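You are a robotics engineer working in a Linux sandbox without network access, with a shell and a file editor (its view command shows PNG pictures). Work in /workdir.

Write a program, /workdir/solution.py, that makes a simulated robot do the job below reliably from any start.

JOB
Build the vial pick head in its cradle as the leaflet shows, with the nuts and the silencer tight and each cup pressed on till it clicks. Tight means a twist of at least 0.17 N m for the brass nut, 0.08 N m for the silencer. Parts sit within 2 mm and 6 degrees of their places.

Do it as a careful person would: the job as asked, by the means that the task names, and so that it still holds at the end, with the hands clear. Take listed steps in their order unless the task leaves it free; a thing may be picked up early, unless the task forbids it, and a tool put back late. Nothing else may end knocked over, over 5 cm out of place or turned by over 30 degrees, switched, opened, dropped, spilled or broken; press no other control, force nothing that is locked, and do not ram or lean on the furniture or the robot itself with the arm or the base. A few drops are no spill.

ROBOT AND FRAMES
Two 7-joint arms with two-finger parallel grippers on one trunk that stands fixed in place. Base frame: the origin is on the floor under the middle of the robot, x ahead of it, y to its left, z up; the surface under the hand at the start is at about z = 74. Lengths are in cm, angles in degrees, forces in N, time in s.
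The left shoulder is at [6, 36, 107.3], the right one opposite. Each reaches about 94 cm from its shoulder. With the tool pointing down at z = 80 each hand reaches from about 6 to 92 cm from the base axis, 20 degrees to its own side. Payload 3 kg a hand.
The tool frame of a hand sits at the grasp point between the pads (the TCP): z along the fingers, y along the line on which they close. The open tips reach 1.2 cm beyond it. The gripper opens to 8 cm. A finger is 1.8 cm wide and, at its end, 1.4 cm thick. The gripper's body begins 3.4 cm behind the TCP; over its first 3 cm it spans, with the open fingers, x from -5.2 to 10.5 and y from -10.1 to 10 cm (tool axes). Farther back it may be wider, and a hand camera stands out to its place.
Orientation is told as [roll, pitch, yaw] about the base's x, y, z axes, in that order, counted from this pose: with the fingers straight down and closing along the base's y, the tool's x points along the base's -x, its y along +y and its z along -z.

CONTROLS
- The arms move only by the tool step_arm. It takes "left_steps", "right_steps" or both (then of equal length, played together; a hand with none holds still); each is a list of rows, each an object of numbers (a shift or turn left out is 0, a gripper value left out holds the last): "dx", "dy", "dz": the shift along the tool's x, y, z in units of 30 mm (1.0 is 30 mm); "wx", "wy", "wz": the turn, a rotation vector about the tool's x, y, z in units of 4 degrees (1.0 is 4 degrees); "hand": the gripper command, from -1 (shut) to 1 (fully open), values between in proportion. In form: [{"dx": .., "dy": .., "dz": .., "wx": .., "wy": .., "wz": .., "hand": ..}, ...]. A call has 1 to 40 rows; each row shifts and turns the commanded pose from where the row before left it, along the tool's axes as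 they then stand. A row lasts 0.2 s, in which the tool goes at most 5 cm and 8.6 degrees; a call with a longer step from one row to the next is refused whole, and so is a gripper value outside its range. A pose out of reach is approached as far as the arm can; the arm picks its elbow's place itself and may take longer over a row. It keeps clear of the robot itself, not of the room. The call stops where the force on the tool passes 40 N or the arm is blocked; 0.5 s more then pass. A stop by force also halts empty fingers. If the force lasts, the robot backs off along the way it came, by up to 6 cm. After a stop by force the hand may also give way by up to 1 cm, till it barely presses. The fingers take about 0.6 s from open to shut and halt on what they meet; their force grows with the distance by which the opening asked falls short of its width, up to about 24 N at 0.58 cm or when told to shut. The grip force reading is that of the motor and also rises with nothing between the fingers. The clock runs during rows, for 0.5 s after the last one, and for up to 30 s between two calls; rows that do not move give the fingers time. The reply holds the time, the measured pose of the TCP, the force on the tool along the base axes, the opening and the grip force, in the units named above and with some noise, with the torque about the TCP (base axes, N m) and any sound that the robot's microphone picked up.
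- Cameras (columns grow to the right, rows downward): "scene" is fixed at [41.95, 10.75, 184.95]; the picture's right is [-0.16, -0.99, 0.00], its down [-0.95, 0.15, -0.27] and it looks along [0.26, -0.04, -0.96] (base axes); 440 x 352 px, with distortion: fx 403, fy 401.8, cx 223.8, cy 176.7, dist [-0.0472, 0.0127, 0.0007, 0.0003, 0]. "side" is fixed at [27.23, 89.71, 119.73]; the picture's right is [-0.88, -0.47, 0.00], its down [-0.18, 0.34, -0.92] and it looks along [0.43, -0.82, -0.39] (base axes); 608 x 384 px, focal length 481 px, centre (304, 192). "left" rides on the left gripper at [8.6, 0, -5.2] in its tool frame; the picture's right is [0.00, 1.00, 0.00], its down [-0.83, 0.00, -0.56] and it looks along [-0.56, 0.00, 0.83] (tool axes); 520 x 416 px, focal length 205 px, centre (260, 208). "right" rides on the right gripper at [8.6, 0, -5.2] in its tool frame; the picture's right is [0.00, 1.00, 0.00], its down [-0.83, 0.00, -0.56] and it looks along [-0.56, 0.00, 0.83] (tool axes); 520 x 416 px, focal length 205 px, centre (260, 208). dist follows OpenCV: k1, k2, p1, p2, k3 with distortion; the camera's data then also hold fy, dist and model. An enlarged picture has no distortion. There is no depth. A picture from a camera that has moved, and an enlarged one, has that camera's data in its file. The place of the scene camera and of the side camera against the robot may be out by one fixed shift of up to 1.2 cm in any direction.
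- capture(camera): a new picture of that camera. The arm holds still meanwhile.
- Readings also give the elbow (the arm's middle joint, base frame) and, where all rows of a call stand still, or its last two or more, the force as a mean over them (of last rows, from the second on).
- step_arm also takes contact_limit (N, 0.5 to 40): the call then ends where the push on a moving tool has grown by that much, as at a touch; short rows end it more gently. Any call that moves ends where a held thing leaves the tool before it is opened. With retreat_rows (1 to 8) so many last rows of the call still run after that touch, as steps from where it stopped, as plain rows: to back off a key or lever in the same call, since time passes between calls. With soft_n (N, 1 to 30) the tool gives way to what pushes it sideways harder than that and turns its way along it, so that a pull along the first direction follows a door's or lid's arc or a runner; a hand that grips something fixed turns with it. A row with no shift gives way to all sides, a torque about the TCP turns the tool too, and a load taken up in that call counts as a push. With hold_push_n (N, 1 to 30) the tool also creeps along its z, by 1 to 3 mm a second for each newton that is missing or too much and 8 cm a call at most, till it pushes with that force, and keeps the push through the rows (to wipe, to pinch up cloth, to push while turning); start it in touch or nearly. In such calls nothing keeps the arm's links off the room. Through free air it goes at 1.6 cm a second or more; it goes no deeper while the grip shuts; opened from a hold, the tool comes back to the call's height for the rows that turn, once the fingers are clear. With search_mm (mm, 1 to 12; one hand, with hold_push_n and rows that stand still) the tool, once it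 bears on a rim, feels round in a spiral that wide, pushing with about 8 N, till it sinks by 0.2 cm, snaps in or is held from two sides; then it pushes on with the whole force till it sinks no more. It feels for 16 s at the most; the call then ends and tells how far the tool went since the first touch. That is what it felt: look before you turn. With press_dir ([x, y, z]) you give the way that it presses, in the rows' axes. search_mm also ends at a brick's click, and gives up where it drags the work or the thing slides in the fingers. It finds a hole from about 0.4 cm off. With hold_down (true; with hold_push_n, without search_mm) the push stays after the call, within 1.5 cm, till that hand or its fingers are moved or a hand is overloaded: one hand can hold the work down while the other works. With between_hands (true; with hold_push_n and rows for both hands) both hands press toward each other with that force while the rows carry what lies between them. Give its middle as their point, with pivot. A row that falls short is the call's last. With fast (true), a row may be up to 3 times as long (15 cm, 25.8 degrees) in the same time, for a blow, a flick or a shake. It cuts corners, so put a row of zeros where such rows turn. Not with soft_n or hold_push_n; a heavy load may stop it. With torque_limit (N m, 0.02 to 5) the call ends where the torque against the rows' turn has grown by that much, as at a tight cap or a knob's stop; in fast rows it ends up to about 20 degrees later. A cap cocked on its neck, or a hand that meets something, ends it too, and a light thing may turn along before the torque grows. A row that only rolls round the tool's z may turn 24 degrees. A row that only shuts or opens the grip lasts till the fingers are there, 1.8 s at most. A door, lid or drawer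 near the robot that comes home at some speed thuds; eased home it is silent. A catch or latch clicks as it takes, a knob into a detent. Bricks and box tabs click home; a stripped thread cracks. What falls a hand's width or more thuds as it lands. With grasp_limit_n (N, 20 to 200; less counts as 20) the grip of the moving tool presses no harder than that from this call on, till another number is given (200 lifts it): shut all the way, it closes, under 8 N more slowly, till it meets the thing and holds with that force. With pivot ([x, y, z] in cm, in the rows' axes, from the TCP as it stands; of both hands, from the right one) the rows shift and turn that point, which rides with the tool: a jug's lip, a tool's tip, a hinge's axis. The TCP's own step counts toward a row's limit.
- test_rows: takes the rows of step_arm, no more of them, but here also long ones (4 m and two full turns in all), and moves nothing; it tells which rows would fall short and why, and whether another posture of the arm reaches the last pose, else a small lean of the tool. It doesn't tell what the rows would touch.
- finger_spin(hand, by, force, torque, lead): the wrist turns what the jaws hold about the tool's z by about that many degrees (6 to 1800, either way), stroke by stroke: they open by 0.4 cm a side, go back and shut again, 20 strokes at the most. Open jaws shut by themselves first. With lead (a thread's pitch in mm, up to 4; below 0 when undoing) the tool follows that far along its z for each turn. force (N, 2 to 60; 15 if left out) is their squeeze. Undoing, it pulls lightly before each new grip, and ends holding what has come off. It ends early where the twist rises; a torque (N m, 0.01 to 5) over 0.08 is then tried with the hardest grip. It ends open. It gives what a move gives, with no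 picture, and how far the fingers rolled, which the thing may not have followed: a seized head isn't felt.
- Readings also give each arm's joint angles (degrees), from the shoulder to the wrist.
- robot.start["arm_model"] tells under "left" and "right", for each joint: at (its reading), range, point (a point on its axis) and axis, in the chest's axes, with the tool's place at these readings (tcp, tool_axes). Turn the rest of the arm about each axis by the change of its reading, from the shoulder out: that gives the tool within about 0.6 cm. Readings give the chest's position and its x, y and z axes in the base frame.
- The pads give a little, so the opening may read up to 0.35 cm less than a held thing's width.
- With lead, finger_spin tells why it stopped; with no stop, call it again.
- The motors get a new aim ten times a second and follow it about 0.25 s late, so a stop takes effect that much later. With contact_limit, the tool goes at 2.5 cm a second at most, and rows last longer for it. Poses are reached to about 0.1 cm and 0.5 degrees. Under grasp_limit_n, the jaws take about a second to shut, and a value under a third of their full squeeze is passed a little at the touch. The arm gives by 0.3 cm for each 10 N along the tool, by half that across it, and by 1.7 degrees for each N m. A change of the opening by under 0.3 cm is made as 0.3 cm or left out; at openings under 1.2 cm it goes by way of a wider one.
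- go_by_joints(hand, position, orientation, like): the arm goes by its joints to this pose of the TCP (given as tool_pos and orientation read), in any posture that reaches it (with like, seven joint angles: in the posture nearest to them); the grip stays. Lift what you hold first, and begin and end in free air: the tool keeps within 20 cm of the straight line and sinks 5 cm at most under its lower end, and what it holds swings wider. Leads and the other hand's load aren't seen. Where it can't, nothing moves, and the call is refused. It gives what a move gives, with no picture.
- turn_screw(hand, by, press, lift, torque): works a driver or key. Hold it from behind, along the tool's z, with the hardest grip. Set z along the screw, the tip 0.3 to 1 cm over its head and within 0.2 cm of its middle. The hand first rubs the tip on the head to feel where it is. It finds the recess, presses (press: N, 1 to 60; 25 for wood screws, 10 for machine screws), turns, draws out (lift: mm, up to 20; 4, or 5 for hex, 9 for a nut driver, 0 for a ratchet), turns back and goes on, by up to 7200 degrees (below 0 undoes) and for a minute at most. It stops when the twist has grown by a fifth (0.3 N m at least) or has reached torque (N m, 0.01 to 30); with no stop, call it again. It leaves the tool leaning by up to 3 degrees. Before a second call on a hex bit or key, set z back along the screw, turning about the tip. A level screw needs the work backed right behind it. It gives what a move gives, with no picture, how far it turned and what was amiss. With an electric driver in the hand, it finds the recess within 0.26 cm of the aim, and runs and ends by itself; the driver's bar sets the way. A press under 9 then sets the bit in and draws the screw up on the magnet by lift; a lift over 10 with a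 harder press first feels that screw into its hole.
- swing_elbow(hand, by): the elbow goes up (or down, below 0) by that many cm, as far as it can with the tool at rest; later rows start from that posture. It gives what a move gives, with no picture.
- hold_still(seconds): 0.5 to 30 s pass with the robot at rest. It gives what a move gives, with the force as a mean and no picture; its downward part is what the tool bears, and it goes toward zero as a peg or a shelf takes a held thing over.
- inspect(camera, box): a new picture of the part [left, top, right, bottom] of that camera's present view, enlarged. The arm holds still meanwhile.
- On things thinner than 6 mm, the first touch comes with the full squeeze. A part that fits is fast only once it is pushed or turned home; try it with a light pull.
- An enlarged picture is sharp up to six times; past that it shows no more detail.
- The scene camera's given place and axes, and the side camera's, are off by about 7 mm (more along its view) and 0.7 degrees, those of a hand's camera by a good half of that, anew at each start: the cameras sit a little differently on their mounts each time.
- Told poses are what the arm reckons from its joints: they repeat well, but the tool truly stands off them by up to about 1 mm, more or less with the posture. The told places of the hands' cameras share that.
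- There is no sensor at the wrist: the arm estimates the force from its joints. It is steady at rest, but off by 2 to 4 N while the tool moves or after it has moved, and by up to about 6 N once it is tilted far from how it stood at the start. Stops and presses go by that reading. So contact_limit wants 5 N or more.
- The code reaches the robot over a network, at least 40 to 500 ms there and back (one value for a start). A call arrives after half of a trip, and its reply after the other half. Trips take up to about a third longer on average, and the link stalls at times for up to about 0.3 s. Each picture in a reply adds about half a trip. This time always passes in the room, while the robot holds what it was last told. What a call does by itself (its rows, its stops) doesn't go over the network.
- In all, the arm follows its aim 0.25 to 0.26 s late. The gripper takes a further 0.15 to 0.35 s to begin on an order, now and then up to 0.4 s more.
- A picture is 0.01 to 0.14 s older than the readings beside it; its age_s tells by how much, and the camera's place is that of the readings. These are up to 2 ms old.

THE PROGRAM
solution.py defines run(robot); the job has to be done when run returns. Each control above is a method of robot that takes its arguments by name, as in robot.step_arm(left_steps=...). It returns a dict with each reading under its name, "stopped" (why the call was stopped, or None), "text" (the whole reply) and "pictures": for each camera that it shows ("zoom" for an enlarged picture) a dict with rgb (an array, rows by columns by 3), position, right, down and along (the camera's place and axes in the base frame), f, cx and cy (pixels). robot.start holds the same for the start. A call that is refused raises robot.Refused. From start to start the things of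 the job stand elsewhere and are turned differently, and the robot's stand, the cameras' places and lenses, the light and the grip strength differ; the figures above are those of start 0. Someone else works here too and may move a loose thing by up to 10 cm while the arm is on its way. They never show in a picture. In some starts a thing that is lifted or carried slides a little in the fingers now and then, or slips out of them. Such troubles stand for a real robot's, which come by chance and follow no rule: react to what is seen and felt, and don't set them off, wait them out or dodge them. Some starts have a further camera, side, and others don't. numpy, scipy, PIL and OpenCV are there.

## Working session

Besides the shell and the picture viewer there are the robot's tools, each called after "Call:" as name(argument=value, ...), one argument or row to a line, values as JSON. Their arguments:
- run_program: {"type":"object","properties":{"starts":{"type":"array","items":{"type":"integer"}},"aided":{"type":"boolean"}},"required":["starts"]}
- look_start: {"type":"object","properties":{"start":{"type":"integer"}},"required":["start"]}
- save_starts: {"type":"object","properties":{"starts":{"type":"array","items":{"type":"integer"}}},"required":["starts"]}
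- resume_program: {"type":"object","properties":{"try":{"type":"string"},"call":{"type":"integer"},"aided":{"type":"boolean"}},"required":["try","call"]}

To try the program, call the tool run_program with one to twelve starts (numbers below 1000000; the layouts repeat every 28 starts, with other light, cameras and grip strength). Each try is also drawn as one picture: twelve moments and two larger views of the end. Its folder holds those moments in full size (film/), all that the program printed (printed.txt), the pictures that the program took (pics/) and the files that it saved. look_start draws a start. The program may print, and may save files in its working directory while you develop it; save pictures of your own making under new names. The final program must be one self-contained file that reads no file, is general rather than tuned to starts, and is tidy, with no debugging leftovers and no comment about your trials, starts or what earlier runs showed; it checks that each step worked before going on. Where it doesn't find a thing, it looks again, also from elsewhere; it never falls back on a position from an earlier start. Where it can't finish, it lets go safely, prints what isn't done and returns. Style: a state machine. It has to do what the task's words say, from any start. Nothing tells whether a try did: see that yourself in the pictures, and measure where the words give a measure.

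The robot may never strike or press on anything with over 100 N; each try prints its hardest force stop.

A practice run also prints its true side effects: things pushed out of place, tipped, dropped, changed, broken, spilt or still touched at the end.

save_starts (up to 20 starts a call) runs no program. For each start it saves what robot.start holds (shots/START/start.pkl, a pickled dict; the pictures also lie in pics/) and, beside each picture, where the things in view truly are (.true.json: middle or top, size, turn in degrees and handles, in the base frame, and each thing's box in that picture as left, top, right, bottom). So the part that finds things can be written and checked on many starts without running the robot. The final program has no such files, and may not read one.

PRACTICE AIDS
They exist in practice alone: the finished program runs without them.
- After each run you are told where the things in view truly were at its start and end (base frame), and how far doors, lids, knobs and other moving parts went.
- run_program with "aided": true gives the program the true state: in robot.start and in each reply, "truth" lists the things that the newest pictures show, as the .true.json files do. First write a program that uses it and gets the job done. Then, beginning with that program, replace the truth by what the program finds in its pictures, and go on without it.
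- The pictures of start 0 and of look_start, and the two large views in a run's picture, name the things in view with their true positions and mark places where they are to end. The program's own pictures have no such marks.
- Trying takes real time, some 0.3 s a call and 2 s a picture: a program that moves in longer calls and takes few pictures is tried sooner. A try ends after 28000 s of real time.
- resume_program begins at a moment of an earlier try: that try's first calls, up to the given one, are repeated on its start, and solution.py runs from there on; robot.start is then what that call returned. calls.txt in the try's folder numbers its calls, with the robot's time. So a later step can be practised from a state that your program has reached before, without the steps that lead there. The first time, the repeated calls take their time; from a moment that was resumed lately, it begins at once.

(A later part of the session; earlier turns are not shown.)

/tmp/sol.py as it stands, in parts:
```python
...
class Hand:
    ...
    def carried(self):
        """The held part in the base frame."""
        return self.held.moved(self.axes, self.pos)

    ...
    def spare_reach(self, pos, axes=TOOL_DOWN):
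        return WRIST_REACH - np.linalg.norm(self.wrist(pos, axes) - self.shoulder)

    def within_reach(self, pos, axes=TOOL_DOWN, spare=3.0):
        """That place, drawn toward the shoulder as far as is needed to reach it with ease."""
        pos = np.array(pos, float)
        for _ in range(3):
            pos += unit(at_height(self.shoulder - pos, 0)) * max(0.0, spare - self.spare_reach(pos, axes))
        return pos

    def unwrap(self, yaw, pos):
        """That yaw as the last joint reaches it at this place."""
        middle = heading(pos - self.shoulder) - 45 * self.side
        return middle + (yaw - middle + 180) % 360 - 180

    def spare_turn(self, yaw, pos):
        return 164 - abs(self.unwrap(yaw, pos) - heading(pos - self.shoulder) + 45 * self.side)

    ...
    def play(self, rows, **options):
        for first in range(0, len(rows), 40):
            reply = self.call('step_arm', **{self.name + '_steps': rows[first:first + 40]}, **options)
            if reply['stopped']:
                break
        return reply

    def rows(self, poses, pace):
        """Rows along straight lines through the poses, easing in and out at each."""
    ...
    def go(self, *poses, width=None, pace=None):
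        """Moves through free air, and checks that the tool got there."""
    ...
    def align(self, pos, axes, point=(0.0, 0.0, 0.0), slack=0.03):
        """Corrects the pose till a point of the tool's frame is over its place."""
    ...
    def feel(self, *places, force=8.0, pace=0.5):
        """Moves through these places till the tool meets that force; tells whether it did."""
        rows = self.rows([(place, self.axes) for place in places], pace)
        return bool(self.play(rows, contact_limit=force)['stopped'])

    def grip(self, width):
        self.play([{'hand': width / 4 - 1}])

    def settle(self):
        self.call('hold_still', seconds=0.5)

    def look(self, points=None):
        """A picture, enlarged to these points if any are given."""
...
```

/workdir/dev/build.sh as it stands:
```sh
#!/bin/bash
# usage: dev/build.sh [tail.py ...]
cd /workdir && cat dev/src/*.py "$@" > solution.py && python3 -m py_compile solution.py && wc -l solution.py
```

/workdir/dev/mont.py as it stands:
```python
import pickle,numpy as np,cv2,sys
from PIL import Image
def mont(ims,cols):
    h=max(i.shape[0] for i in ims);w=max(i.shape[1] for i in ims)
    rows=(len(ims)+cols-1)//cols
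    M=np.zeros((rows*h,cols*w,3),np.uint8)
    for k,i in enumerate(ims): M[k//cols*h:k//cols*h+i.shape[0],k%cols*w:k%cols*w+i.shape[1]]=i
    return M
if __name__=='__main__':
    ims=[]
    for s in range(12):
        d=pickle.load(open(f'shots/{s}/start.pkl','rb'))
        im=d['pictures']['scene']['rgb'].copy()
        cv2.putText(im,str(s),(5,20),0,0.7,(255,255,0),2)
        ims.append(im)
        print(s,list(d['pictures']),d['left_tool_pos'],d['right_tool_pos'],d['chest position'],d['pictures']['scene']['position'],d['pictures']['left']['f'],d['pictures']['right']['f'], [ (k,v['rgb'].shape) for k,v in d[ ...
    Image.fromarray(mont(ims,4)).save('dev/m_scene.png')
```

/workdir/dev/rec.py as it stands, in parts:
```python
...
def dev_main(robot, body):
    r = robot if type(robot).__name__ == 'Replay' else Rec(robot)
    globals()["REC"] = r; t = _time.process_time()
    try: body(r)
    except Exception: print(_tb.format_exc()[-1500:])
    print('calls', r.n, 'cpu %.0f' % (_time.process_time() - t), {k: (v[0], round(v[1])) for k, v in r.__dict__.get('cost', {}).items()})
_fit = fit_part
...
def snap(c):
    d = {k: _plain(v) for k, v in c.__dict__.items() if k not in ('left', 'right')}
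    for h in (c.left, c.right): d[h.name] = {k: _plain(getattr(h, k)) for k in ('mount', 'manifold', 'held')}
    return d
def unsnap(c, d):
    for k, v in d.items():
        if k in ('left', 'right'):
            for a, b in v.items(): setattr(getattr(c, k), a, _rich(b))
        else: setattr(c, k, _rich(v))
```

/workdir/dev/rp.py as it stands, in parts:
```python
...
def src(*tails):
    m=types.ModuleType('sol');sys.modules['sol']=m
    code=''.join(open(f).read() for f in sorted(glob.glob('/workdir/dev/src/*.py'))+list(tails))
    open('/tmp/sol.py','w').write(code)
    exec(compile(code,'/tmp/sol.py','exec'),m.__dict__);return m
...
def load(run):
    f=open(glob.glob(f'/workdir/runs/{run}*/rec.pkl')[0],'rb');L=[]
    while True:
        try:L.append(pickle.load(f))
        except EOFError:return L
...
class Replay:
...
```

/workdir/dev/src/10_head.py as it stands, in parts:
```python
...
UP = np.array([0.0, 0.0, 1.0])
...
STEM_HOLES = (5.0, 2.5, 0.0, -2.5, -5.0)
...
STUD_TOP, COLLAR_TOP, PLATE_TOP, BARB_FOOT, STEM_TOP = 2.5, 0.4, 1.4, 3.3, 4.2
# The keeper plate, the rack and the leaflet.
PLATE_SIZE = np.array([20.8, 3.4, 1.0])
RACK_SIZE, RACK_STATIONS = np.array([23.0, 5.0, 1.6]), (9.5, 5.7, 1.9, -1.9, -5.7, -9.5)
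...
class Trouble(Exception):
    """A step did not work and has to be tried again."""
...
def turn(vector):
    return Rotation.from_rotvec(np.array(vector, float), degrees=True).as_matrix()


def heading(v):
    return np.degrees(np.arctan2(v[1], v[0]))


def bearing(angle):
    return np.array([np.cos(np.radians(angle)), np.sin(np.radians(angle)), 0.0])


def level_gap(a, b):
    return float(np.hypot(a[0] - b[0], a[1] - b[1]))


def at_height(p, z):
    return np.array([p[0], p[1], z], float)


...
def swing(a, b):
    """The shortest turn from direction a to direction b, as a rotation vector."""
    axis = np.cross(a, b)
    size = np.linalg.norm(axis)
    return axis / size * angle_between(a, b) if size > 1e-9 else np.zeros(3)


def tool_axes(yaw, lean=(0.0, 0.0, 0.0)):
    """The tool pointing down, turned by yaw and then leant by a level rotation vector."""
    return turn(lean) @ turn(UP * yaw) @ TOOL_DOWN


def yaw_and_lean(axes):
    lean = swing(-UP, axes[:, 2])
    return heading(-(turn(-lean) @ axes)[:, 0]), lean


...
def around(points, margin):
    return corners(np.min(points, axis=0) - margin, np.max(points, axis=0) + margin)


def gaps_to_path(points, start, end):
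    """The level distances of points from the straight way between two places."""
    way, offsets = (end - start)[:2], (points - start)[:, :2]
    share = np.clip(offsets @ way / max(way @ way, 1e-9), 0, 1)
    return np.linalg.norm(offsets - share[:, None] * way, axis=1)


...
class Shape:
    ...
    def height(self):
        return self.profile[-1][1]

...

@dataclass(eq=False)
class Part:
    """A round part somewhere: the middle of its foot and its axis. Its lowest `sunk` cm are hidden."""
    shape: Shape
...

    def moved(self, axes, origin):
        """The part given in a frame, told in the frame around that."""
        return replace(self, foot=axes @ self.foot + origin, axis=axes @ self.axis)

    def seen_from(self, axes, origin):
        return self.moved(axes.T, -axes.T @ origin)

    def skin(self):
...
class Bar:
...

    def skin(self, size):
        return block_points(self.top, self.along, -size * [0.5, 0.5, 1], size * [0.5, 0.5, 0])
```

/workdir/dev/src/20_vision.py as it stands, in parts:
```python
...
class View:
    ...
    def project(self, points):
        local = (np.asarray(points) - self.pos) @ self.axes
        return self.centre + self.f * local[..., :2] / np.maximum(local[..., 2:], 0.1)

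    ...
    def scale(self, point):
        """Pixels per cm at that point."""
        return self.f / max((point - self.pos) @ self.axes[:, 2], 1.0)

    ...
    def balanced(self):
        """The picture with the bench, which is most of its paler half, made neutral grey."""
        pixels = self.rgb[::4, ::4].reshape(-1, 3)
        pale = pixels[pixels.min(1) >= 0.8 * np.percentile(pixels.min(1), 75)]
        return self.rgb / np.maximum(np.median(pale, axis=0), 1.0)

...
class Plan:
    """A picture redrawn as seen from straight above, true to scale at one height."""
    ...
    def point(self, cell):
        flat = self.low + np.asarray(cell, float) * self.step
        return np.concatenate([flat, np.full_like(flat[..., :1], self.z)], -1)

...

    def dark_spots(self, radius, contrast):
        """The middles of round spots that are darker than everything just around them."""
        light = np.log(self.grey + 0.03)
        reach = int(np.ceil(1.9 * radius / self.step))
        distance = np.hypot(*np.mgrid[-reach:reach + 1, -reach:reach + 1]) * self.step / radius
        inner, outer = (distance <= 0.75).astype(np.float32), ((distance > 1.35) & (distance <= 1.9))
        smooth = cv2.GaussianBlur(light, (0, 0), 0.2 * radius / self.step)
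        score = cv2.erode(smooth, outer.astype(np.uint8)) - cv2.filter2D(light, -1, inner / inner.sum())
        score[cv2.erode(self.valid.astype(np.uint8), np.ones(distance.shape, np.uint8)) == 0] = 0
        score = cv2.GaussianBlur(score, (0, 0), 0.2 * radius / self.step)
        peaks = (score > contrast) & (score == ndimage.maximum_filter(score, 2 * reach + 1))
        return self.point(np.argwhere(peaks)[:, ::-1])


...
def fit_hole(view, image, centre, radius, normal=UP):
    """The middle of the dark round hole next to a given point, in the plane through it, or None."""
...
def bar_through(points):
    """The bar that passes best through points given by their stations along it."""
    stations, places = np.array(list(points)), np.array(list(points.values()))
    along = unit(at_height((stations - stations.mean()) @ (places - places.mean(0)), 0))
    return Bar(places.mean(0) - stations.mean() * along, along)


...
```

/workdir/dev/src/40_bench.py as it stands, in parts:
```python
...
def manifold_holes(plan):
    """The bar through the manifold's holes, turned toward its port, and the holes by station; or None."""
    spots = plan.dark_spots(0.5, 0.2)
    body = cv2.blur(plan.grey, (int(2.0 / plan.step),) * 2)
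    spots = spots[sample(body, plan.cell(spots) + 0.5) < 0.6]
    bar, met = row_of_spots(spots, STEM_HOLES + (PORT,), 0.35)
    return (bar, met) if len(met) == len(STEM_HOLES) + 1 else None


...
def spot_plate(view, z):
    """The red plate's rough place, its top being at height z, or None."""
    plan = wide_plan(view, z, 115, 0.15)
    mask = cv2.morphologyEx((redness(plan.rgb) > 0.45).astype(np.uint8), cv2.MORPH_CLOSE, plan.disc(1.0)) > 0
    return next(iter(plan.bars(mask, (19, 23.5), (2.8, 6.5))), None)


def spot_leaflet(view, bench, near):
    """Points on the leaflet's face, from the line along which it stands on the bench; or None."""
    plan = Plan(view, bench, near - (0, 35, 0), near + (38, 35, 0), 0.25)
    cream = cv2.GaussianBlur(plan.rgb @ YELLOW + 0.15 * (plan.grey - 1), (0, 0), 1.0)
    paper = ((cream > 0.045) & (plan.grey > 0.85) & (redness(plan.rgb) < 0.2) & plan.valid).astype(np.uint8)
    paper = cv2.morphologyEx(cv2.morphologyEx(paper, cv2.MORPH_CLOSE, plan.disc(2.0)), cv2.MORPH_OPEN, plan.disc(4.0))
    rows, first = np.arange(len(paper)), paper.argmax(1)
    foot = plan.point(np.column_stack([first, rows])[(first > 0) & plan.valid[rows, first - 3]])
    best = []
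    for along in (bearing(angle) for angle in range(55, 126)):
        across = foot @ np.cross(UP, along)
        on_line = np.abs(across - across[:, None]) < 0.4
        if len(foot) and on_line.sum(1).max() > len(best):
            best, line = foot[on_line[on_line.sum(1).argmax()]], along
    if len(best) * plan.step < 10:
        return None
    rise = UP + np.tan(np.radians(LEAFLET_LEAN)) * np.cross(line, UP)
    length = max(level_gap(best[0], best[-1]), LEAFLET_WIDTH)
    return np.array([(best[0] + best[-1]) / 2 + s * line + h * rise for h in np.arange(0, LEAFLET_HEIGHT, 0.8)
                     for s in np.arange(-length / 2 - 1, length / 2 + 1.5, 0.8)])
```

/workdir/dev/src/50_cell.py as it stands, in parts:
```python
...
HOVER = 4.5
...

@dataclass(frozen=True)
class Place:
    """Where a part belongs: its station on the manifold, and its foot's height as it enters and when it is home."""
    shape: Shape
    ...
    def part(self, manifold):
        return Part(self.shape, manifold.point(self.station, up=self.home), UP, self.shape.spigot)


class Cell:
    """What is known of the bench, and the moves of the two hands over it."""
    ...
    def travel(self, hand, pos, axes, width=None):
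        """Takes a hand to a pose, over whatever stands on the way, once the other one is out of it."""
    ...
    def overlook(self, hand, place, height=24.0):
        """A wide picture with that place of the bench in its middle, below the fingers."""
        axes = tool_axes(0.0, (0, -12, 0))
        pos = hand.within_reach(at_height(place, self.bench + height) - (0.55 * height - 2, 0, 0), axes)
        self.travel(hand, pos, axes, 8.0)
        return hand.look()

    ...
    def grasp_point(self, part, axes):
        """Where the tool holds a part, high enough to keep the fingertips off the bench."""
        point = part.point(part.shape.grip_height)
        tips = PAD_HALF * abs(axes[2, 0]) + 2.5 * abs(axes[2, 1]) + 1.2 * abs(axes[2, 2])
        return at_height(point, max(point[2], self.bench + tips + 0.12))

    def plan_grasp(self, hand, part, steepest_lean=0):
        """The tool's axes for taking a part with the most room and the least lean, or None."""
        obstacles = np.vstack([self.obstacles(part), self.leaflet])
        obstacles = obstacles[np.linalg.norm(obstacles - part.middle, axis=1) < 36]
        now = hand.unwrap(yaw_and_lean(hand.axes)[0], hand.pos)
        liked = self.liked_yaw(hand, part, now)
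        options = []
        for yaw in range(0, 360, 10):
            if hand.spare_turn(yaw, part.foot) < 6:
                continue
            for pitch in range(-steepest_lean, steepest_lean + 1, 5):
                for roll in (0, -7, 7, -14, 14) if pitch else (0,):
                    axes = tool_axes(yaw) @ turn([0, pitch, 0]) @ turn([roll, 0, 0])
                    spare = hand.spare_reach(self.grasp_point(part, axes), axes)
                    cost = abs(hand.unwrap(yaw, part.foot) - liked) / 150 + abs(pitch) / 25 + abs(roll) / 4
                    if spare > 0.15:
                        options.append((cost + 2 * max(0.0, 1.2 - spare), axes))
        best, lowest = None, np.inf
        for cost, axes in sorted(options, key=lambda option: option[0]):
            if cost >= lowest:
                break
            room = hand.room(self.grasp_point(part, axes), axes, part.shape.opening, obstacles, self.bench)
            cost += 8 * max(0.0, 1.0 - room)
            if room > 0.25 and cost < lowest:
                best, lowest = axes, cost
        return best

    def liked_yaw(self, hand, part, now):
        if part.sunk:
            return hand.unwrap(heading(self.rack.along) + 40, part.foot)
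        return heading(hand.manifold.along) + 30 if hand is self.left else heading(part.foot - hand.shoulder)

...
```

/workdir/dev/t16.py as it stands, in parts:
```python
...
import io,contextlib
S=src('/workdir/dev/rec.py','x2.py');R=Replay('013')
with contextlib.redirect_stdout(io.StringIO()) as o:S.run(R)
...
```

```bash
cd /workdir/dev && python3 - <<'EOF'
p='src/10_head.py';s=open(p).read()
s=s.replace('''@dataclass
class Bar:
    """A long level thing: the middle of its top and the direction of its length."""''','''@dataclass(eq=False)
class Bar:
    """A long flat thing: the middle of its top and the direction of its length."""''')
s=s.replace('''    def skin(self, size):''','''    def moved(self, axes, origin):
        return Bar(axes @ self.top + origin, axes @ self.along)

    def seen_from(self, axes, origin):
        return self.moved(axes.T, -axes.T @ origin)

    def skin(self, size):''')
s=s.replace("PLATE_SIZE = np.array([20.8, 3.4, 1.0])","PLATE_SIZE, PLATE_OPENING = np.array([20.8, 3.4, 1.0]), 5.0")
open(p,'w').write(s)
p='src/20_vision.py';s=open(p).read()
s=s.replace('''    def dark_spots(self, radius, contrast):''','''    def dark_spots(self, image, radius, contrast):''').replace("        light = np.log(self.grey + 0.03)\n        reach","        light = np.log(image + 0.03)\n        reach")
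open(p,'w').write(s)
p='src/40_bench.py';s=open(p).read()
s=s.replace("plan.dark_spots(0.5, 0.2)","plan.dark_spots(plan.grey, 0.5, 0.2)")
s=s.replace('''def spot_leaflet''','''def red_light(rgb):
    return np.maximum(rgb[..., 0] - rgb[..., 1:].max(-1), 0)


def fit_plate(view, guess, held=False):
    """The plate's pose from its holes, or None. Unless it is held it is taken to lie level at the guess's height."""
    area = around([guess.point(-7), guess.point(7)], 3)
    plan = Plan(view, guess.top[2], area.min(0), area.max(0), 0.08)
    spots, image = plan.dark_spots(red_light(plan.rgb), 0.6, 0.08), red_light(view.balanced())
    holes = {}
    for station in STEM_HOLES:
        near = [spot for spot in spots if level_gap(spot, guess.point(station)) < 1.1]
        holes[station] = fit_hole(view, image, near[0], 0.66) if len(near) == 1 else None
    holes = {station: hole for station, hole in holes.items() if hole is not None}
    if len(holes) < 3:
        return None
    rough = bar_through(holes)

    def bar_at(q):
        return Bar(rough.top + q[:3], turn(UP * q[3]) @ turn(np.cross(rough.along, UP) * q[4]) @ rough.along)

    def misfit(q):
        return np.concatenate([(view.project(bar_at(q).point(station)) - view.project(hole)) / view.scale(hole)
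                               for station, hole in holes.items()])

    loose = np.array([0.2, 2.0]) if held else np.array([0.01, 0.01])
    q = least_squares(lambda q: np.append(misfit(q) / 0.015, q[[2, 4]] / loose), np.zeros(5), loss='soft_l1').x
    return bar_at(q) if np.abs(misfit(q)).max() < 0.12 else None


def spot_leaflet''')
open(p,'w').write(s)

p='src/50_cell.py';s=open(p).read()
a=s.index("    def plan_grasp");b=s.index("    def liked_yaw")
s=s[:a]+'''    def best_pose(self, hand, options, opening, without):
        """Of poses given as (cost, place, axes), the one that is cheapest with its reach and its room, or None."""
        rated = [(cost + 2 * max(0.0, 1.2 - spare), pos, axes) for cost, pos, axes in options
                 if (spare := hand.spare_reach(pos, axes)) > 0.15 and hand.spare_turn(yaw_and_lean(axes)[0], pos) > 6]
        obstacles = np.vstack([self.obstacles(without), self.leaflet])
        best, lowest = None, np.inf
        for cost, pos, axes in sorted(rated, key=lambda option: option[0]):
            if cost >= lowest:
                break
            room = hand.room(pos, axes, opening, obstacles, self.bench)
            cost += 8 * max(0.0, 1.0 - room)
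            if room > 0.25 and cost < lowest:
                best, lowest = (pos, axes), cost
        return best

    def plan_grasp(self, hand, part, steepest_pitch=0):
        """The tool's axes for taking a part with the most room and the least lean, or None."""
        liked, options = self.liked_yaw(hand, part), []
        for yaw in range(0, 360, 10):
            for pitch in range(-steepest_pitch, steepest_pitch + 1, 5):
                for roll in (0, -7, 7, -14, 14) if abs(pitch) > 30 else (0,):
                    axes = tool_axes(yaw) @ turn([0, pitch, 0]) @ turn([roll, 0, 0])
                    cost = abs(hand.unwrap(yaw, part.foot) - liked) / 150 + abs(pitch) / 25 + abs(roll) / 4
                    options.append((cost, self.grasp_point(part, axes), axes))
        pose = self.best_pose(hand, options, part.shape.opening, part)
        return pose and pose[1]

'''+s[b:]
s=s.replace("def liked_yaw(self, hand, part, now):","def liked_yaw(self, hand, part):")
s+='''
    # ---- the keeper plate

    def plan_plate_grasp(self, plate):
        """The upright pose for taking the plate by its middle, or None."""
        hand, pos = self.left, at_height(plate.top, plate.top[2] + 0.35)
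        options = [(1.0 - way * plate.along @ hand.manifold.along, pos, tool_axes(heading(way * plate.along)))
                   for way in (1, -1)]
        return self.best_pose(hand, options, PLATE_OPENING, self.plate) if hand.spare_reach(pos) > 0.8 else None

    def plan_plate_shift(self):
        """The shortest free way over the bench to where the plate can be taken."""
        plate, obstacles = self.plate, np.vstack([self.obstacles(self.plate), self.leaflet])
        obstacles = obstacles[obstacles[:, 2] < self.bench + 2]

        def gap(shift):
            ends = (plate.point(station) + shift for station in (-9, 9))
            return gaps_to_path(obstacles, *ends).min() - 2.2

        least, inward = min(1.0, gap(0) - 0.05), heading(self.left.shoulder - plate.top)
        for length in np.arange(2.0, 25.0):
            for angle in sorted(range(-80, 81, 10), key=abs):
                shift = length * bearing(inward + angle)
                goal = Bar(plate.top + shift, plate.along)
                if (self.left.spare_reach(goal.top) > 2.0 and gap(shift) > 1.2
                        and all(gap(share * shift) > least for share in np.linspace(0.1, 0.9, 9))
                        and self.plan_plate_grasp(goal)):
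                    return shift
        raise Trouble('there is no free way to draw the plate nearer')

    def drag_plate(self):
        """Draws the plate nearer with the tips of the shut fingers pressed on it."""
        hand, plate, shift = self.left, self.plate, self.plan_plate_shift()
        obstacles, options = np.vstack([self.obstacles(plate), self.leaflet]), []
        for station in (0, -2.5, 2.5, -5, 5, -7, 7):
            for yaw in range(0, 360, 15):
                for pitch in range(-45, 46, 5):
                    axes = tool_axes(yaw) @ turn([0, pitch, 0])
                    pos = plate.point(station) - axes @ (-0.8 * np.sign(axes[2, 0]) * min(1, abs(pitch) / 10), 0, 1.1)
                    options.append((abs(station) / 4 + abs(pitch) / 30 + abs(hand.unwrap(yaw, pos)) / 250
                                    + 0.5 * abs(axes[:, 0] @ plate.along), pos, axes))
        options = [(cost, pos, axes) for cost, pos, axes in options if hand.spare_reach(pos - 0.4 * UP, axes) > 0.5
                   and all(hand.room(pos + share * shift, axes, 0.0, obstacles, self.bench) > 0.9 for share in (0.5, 1))]
        pose = self.best_pose(hand, options, 0.0, plate)
        if pose is None:
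            raise Trouble('the plate is out of reach')
        pos, axes = pose
        self.travel(hand, pos + 2.0 * UP, axes, 0.0)
        if not hand.feel(pos - 0.8 * UP, force=7, pace=0.3) or hand.pos[2] > pos[2] + 0.6:
            raise Trouble('the fingers did not come down on the plate')
        start = hand.pos - 0.15 * UP
        hand.play(hand.rows([(start, hand.axes), (start + shift, hand.axes)], 0.8))
        hand.go((hand.pos + 3 * UP, hand.axes))

    def pick_plate(self, pose):
        hand, (pos, axes) = self.left, pose
        self.travel(hand, hand.within_reach(pos + HOVER * UP, axes, 0.3), axes, PLATE_OPENING)
        hand.settle()
        plate = fit_plate(hand.look(around([self.plate.point(-6), self.plate.point(6)], (2, 2, 0))), self.plate)
        if plate is None:
            raise Trouble('the plate is not where it was seen')
        self.plate = plate = Bar(plate.top, plate.along * np.sign(-plate.along @ axes[:, 0]))
        pos, axes = at_height(plate.top, pos[2]), tool_axes(heading(plate.along))
        hand.go((pos + 2.5 * UP, axes))
        if hand.feel(pos, force=9):
            raise Trouble('the hand met something on its way down to the plate')
        hand.grip(0.0)
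        if not -0.45 < hand.width - PLATE_SIZE[1] < 0.25:
            raise Trouble('the hand missed the plate')
        top = plate.seen_from(hand.axes, hand.pos).top * (1, 0, 1)
        self.plate, hand.held = None, Bar(top, hand.axes.T @ at_height(-hand.axes[:, 0], 0))
        hand.go((hand.pos + UP, hand.axes), pace=0.5)
'''
open(p,'w').write(s)
EOF
cat > x3.py <<'EOF'
def body(robot):
    c=Cell(robot);L,R=c.left,c.right;unsnap(c,SNAP);m=L.manifold
    def find():
        v=c.overlook(L,np.array([76,36,0.]));p=spot_plate(v,c.bench+1)
        q=fit_plate(L.look(around([p.point(-6),p.point(6)],(2.5,2.5,0))),p);print(REC.n,p,q);c.plate=q or p;return v
    v=find();c.leaflet=spot_leaflet(v,c.bench,m.top)
    for _ in range(2):
        pose=c.plan_plate_grasp(c.plate)
        if pose:break
        print('shift',c.plan_plate_shift());c.drag_plate();print(REC.n,'dragged');find()
    c.pick_plate(c.plan_plate_grasp(c.plate));print(REC.n,L.held,L.width)
    ax=tool_axes(heading(m.along));top=m.point(0,up=STEM_TOP+2.0)
    c.travel(L,top-ax@L.held.top,ax);L.settle()
    g=L.carried;v=L.look(around([g.point(-6),g.point(6)],(2,2,0)));q=fit_plate(v,g,True);L.look()
    print(REC.n,g,q)
    if q: L.held=q.seen_from(L.axes,L.pos)
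    ax=turn(swing(L.carried.along,m.along))@L.axes
    L.align(m.point(0,up=STEM_TOP+1.2)-ax@L.held.top,ax,L.held.top,0.06);print(REC.n,L.carried.top-m.top,L.carried.along*100)
    t=L.feel(L.pos-4.2*UP,force=7,pace=0.25);print(REC.n,t,L.carried.top-m.top,L.readings['left_force'],L.readings['left_wrist_torque']);L.look()
def run(robot): dev_main(robot,body)
EOF
cat > mksnap.py <<'EOF'
import sys,glob,pickle,zlib,base64
f=glob.glob(f'/workdir/runs/{sys.argv[1]}*/snap_{sys.argv[2]}*.pkl');assert len(f)==1,f
d=pickle.load(open(f[0],'rb'));print(f[0])
open('/workdir/dev/snap.py','w').write("import zlib as _z, base64 as _b\nSNAP=_pickle.loads(_z.decompress(_b.b64decode(%r)))\n"%base64.b64encode(zlib.compress(pickle.dumps(d))).decode())
EOF
python3 mksnap.py 013 112; cd ..; dev/build.sh dev/rec.py dev/snap.py dev/x3.py
```

```text
/workdir/runs/013_start0/snap_112_PLATE.pkl
1288 solution.py
```

Call:
resume_program(
  try="013_start0",
  call=113,
  aided=true,
)

```text
start 0: the program ran to its end; ended at 218 s after 26 calls; force stops 0; side effects: head keeper is still touched; picture: runs/014_start0/film.png
truly, at the start (base frame, cm): red keeper plate middle [87.4, 37.2, 74.5], turned -81.0 degrees; cup stem middle [61.9, 47.0, 77.1], turned -61.0 degrees; yellow spacer middle [57.8, 1.9, 74.9], turned -126.0 degrees; cup stem middle [63.8, 43.7, 77.1], turned -61.0 degrees; yellow spacer middle [64.5, -7.2, 74.9], turned -118.0 degrees; cup stem middle [65.7, 40.4, 77.1], turned -61.0 degrees; yellow spacer middle [65.2, -14.7, 74.9], turned -87.0 degrees; cup stem middle [67.5, 37.1, 77.1], turned -61.0 degrees; yellow spacer middle [57.8, -22.2, 74.9], turned -114.0 degrees; cup stem middle [69.4, 33.8, 77.1], turned -61.0 degrees; yellow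 spacer middle [69.1, -36.1, 74.9], turned -56.0 degrees; silencer middle [60.1, 50.4, 77.1], turned -61.0 degrees; suction cup middle [73.6, -9.7, 75.0], turned -113.0 degrees; suction cup middle [60.4, -10.6, 75.0], turned -126.0 degrees; suction cup middle [76.4, -22.6, 75.0], turned -68.0 degrees; suction cup middle [70.5, -28.1, 75.0], turned -74.0 degrees
truly, at the end (base frame, cm): red keeper plate middle [77.1, 11.9, 79.5], turned -90.0 degrees; cup stem middle [77.0, 17.0, 79.9], turned -121.0 degrees; yellow spacer middle [57.8, 1.9, 74.9], turned -126.0 degrees; cup stem middle [77.0, 14.5, 79.9], turned -130.0 degrees; yellow spacer middle [64.5, -7.2, 74.9], turned -118.0 degrees; cup stem middle [77.0, 12.0, 79.9], turned -131.0 degrees; yellow spacer middle [65.2, -14.7, 74.9], turned -87.0 degrees; cup stem middle [77.0, 9.5, 79.9], turned -130.0 degrees; yellow spacer middle [57.8, -22.2, 74.9], turned -114.0 degrees; cup stem middle [77.0, 7.0, 79.9], turned -131.0 degrees; yellow spacer middle [69.1, -36.1, 74.9], turned -56.0 degrees; silencer middle [60.1, 50.4, 77.1], turned -61.0 degrees; suction cup middle [73.6, -9.7, 75.0], turned -113.0 degrees; suction cup middle [60.4, -10.6, 75.0], turned -126.0 degrees; suction cup middle [76.4, -22.6, 75.0], turned -68.0 degrees; suction cup middle [70.5, -28.1, 75.0], turned -74.0 degrees
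3 Bar(top=array([86.89, 37.14, 74.9 ]), along=array([-0.16,  0.99,  0.  ])) Bar(top=array([87.36, 37.23, 74.89]), along=array([-0.16,  0.99,  0.  ]))
shift [-4.   -0.06  0.  ]
7 dragged
10 Bar(top=array([83.05, 37.11, 74.9 ]), along=array([-0.16,  0.99,  0.  ])) Bar(top=array([83.46, 37.17, 74.89]), along=array([-0.16,  0.99,  0.  ]))
17 Bar(top=array([-0.03, -0.  ,  0.37]), along=array([-1.  ,  0.  , -0.01])) 3.39
21 Bar(top=array([76.98, 12.05, 84.8 ]), along=array([ 0.  , -1.  ,  0.01])) Bar(top=array([76.96, 12.03, 84.77]), along=array([ 0.  , -1.  ,  0.01]))
24 [ 0.03 -0.    5.38] [   0.23 -100.      0.07]
25 False [ 0.04 -0.01  1.42] [-0.9, 0.5, 4.0] [0.15, 0.1, 0.11]
calls 26 cpu 5 {'step_arm': (16, 71), 'capture': (4, 4), 'inspect': (4, 3), 'hold_still': (2, 4)}
```

```bash
cd /workdir/dev && cat > t17.py <<'EOF'
from rp import *
import io,contextlib,dataclasses
S=src('/workdir/dev/rec.py','x2.py');R=Replay('013')
with contextlib.redirect_stdout(io.StringIO()) as o:S.run(R)
F=[f for f in S.FITS if f[3].shape is S.STEM and f[4]>.6 and f[0] in(33,39,46,49,55,65,107,112)]
def prof(c0,c1,sh,b0,b1,rb,rt):
    return ((0.38,0),(0.46,0.12),(0.46,c0),(0.9,c0),(0.9,c1),(0.6,c1),(0.6,sh-.12),(0.48,sh),(0.25,sh),(0.25,b0-.1),(rb,b0),(rb,b1),(rt,5.4))
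def score(P,show=False):
    sh=dataclasses.replace(S.STEM,profile=prof(*P));t=[]
    for n,v,g,p,share in F:
        q,s=S._fit(dataclasses.replace(g,shape=sh,sunk=P[0] if g.sunk else 0),[v],(.5,.5,.2),lean=1,reach=0.3);t.append(s)
        if show:print(n,round(s,2),q.foot-g.foot,round(q.tilt,1))
    return np.mean(t)
P=[1.2,1.6,4.52,4.95,5.15,.32,.2]
for c0,c1 in((1.2,1.6),(1.3,1.7),(1.4,1.8),(1.5,1.9)):
    for sh in(4.5,4.6,4.7):print(c0,c1,sh,round(score([c0,c1,sh]+P[3:]),3))
score([1.4,1.8,4.6]+P[3:],True)
EOF
python3 t17.py; python3 rp.py 014 -n 13,20,21,26 -c 2 -s 1
```

```text
1.2 1.6 4.5 0.809
1.2 1.6 4.6 0.838
1.2 1.6 4.7 0.775
1.3 1.7 4.5 0.81
1.3 1.7 4.6 0.846
1.3 1.7 4.7 0.779
1.4 1.8 4.5 0.833
1.4 1.8 4.6 0.893
1.4 1.8 4.7 0.83
1.5 1.9 4.5 0.816
1.5 1.9 4.6 0.883
1.5 1.9 4.7 0.828
33 0.86 [-0.15  0.07  0.07] 0.9
39 0.93 [-0.01 -0.02 -0.05] 0.3
46 0.91 [ 0.01 -0.   -0.18] 0.7
49 0.81 [-0.01  0.    0.02] 0.1
55 0.91 [-0.03  0.04 -0.02] 0.3
65 0.91 [ 0.02  0.05 -0.14] 0.5
107 0.9 [-0.01 -0.01 -0.02] 0.8
112 0.92 [ 0.01  0.02 -0.15] 0.6
[13, 20, 21, 26]
```

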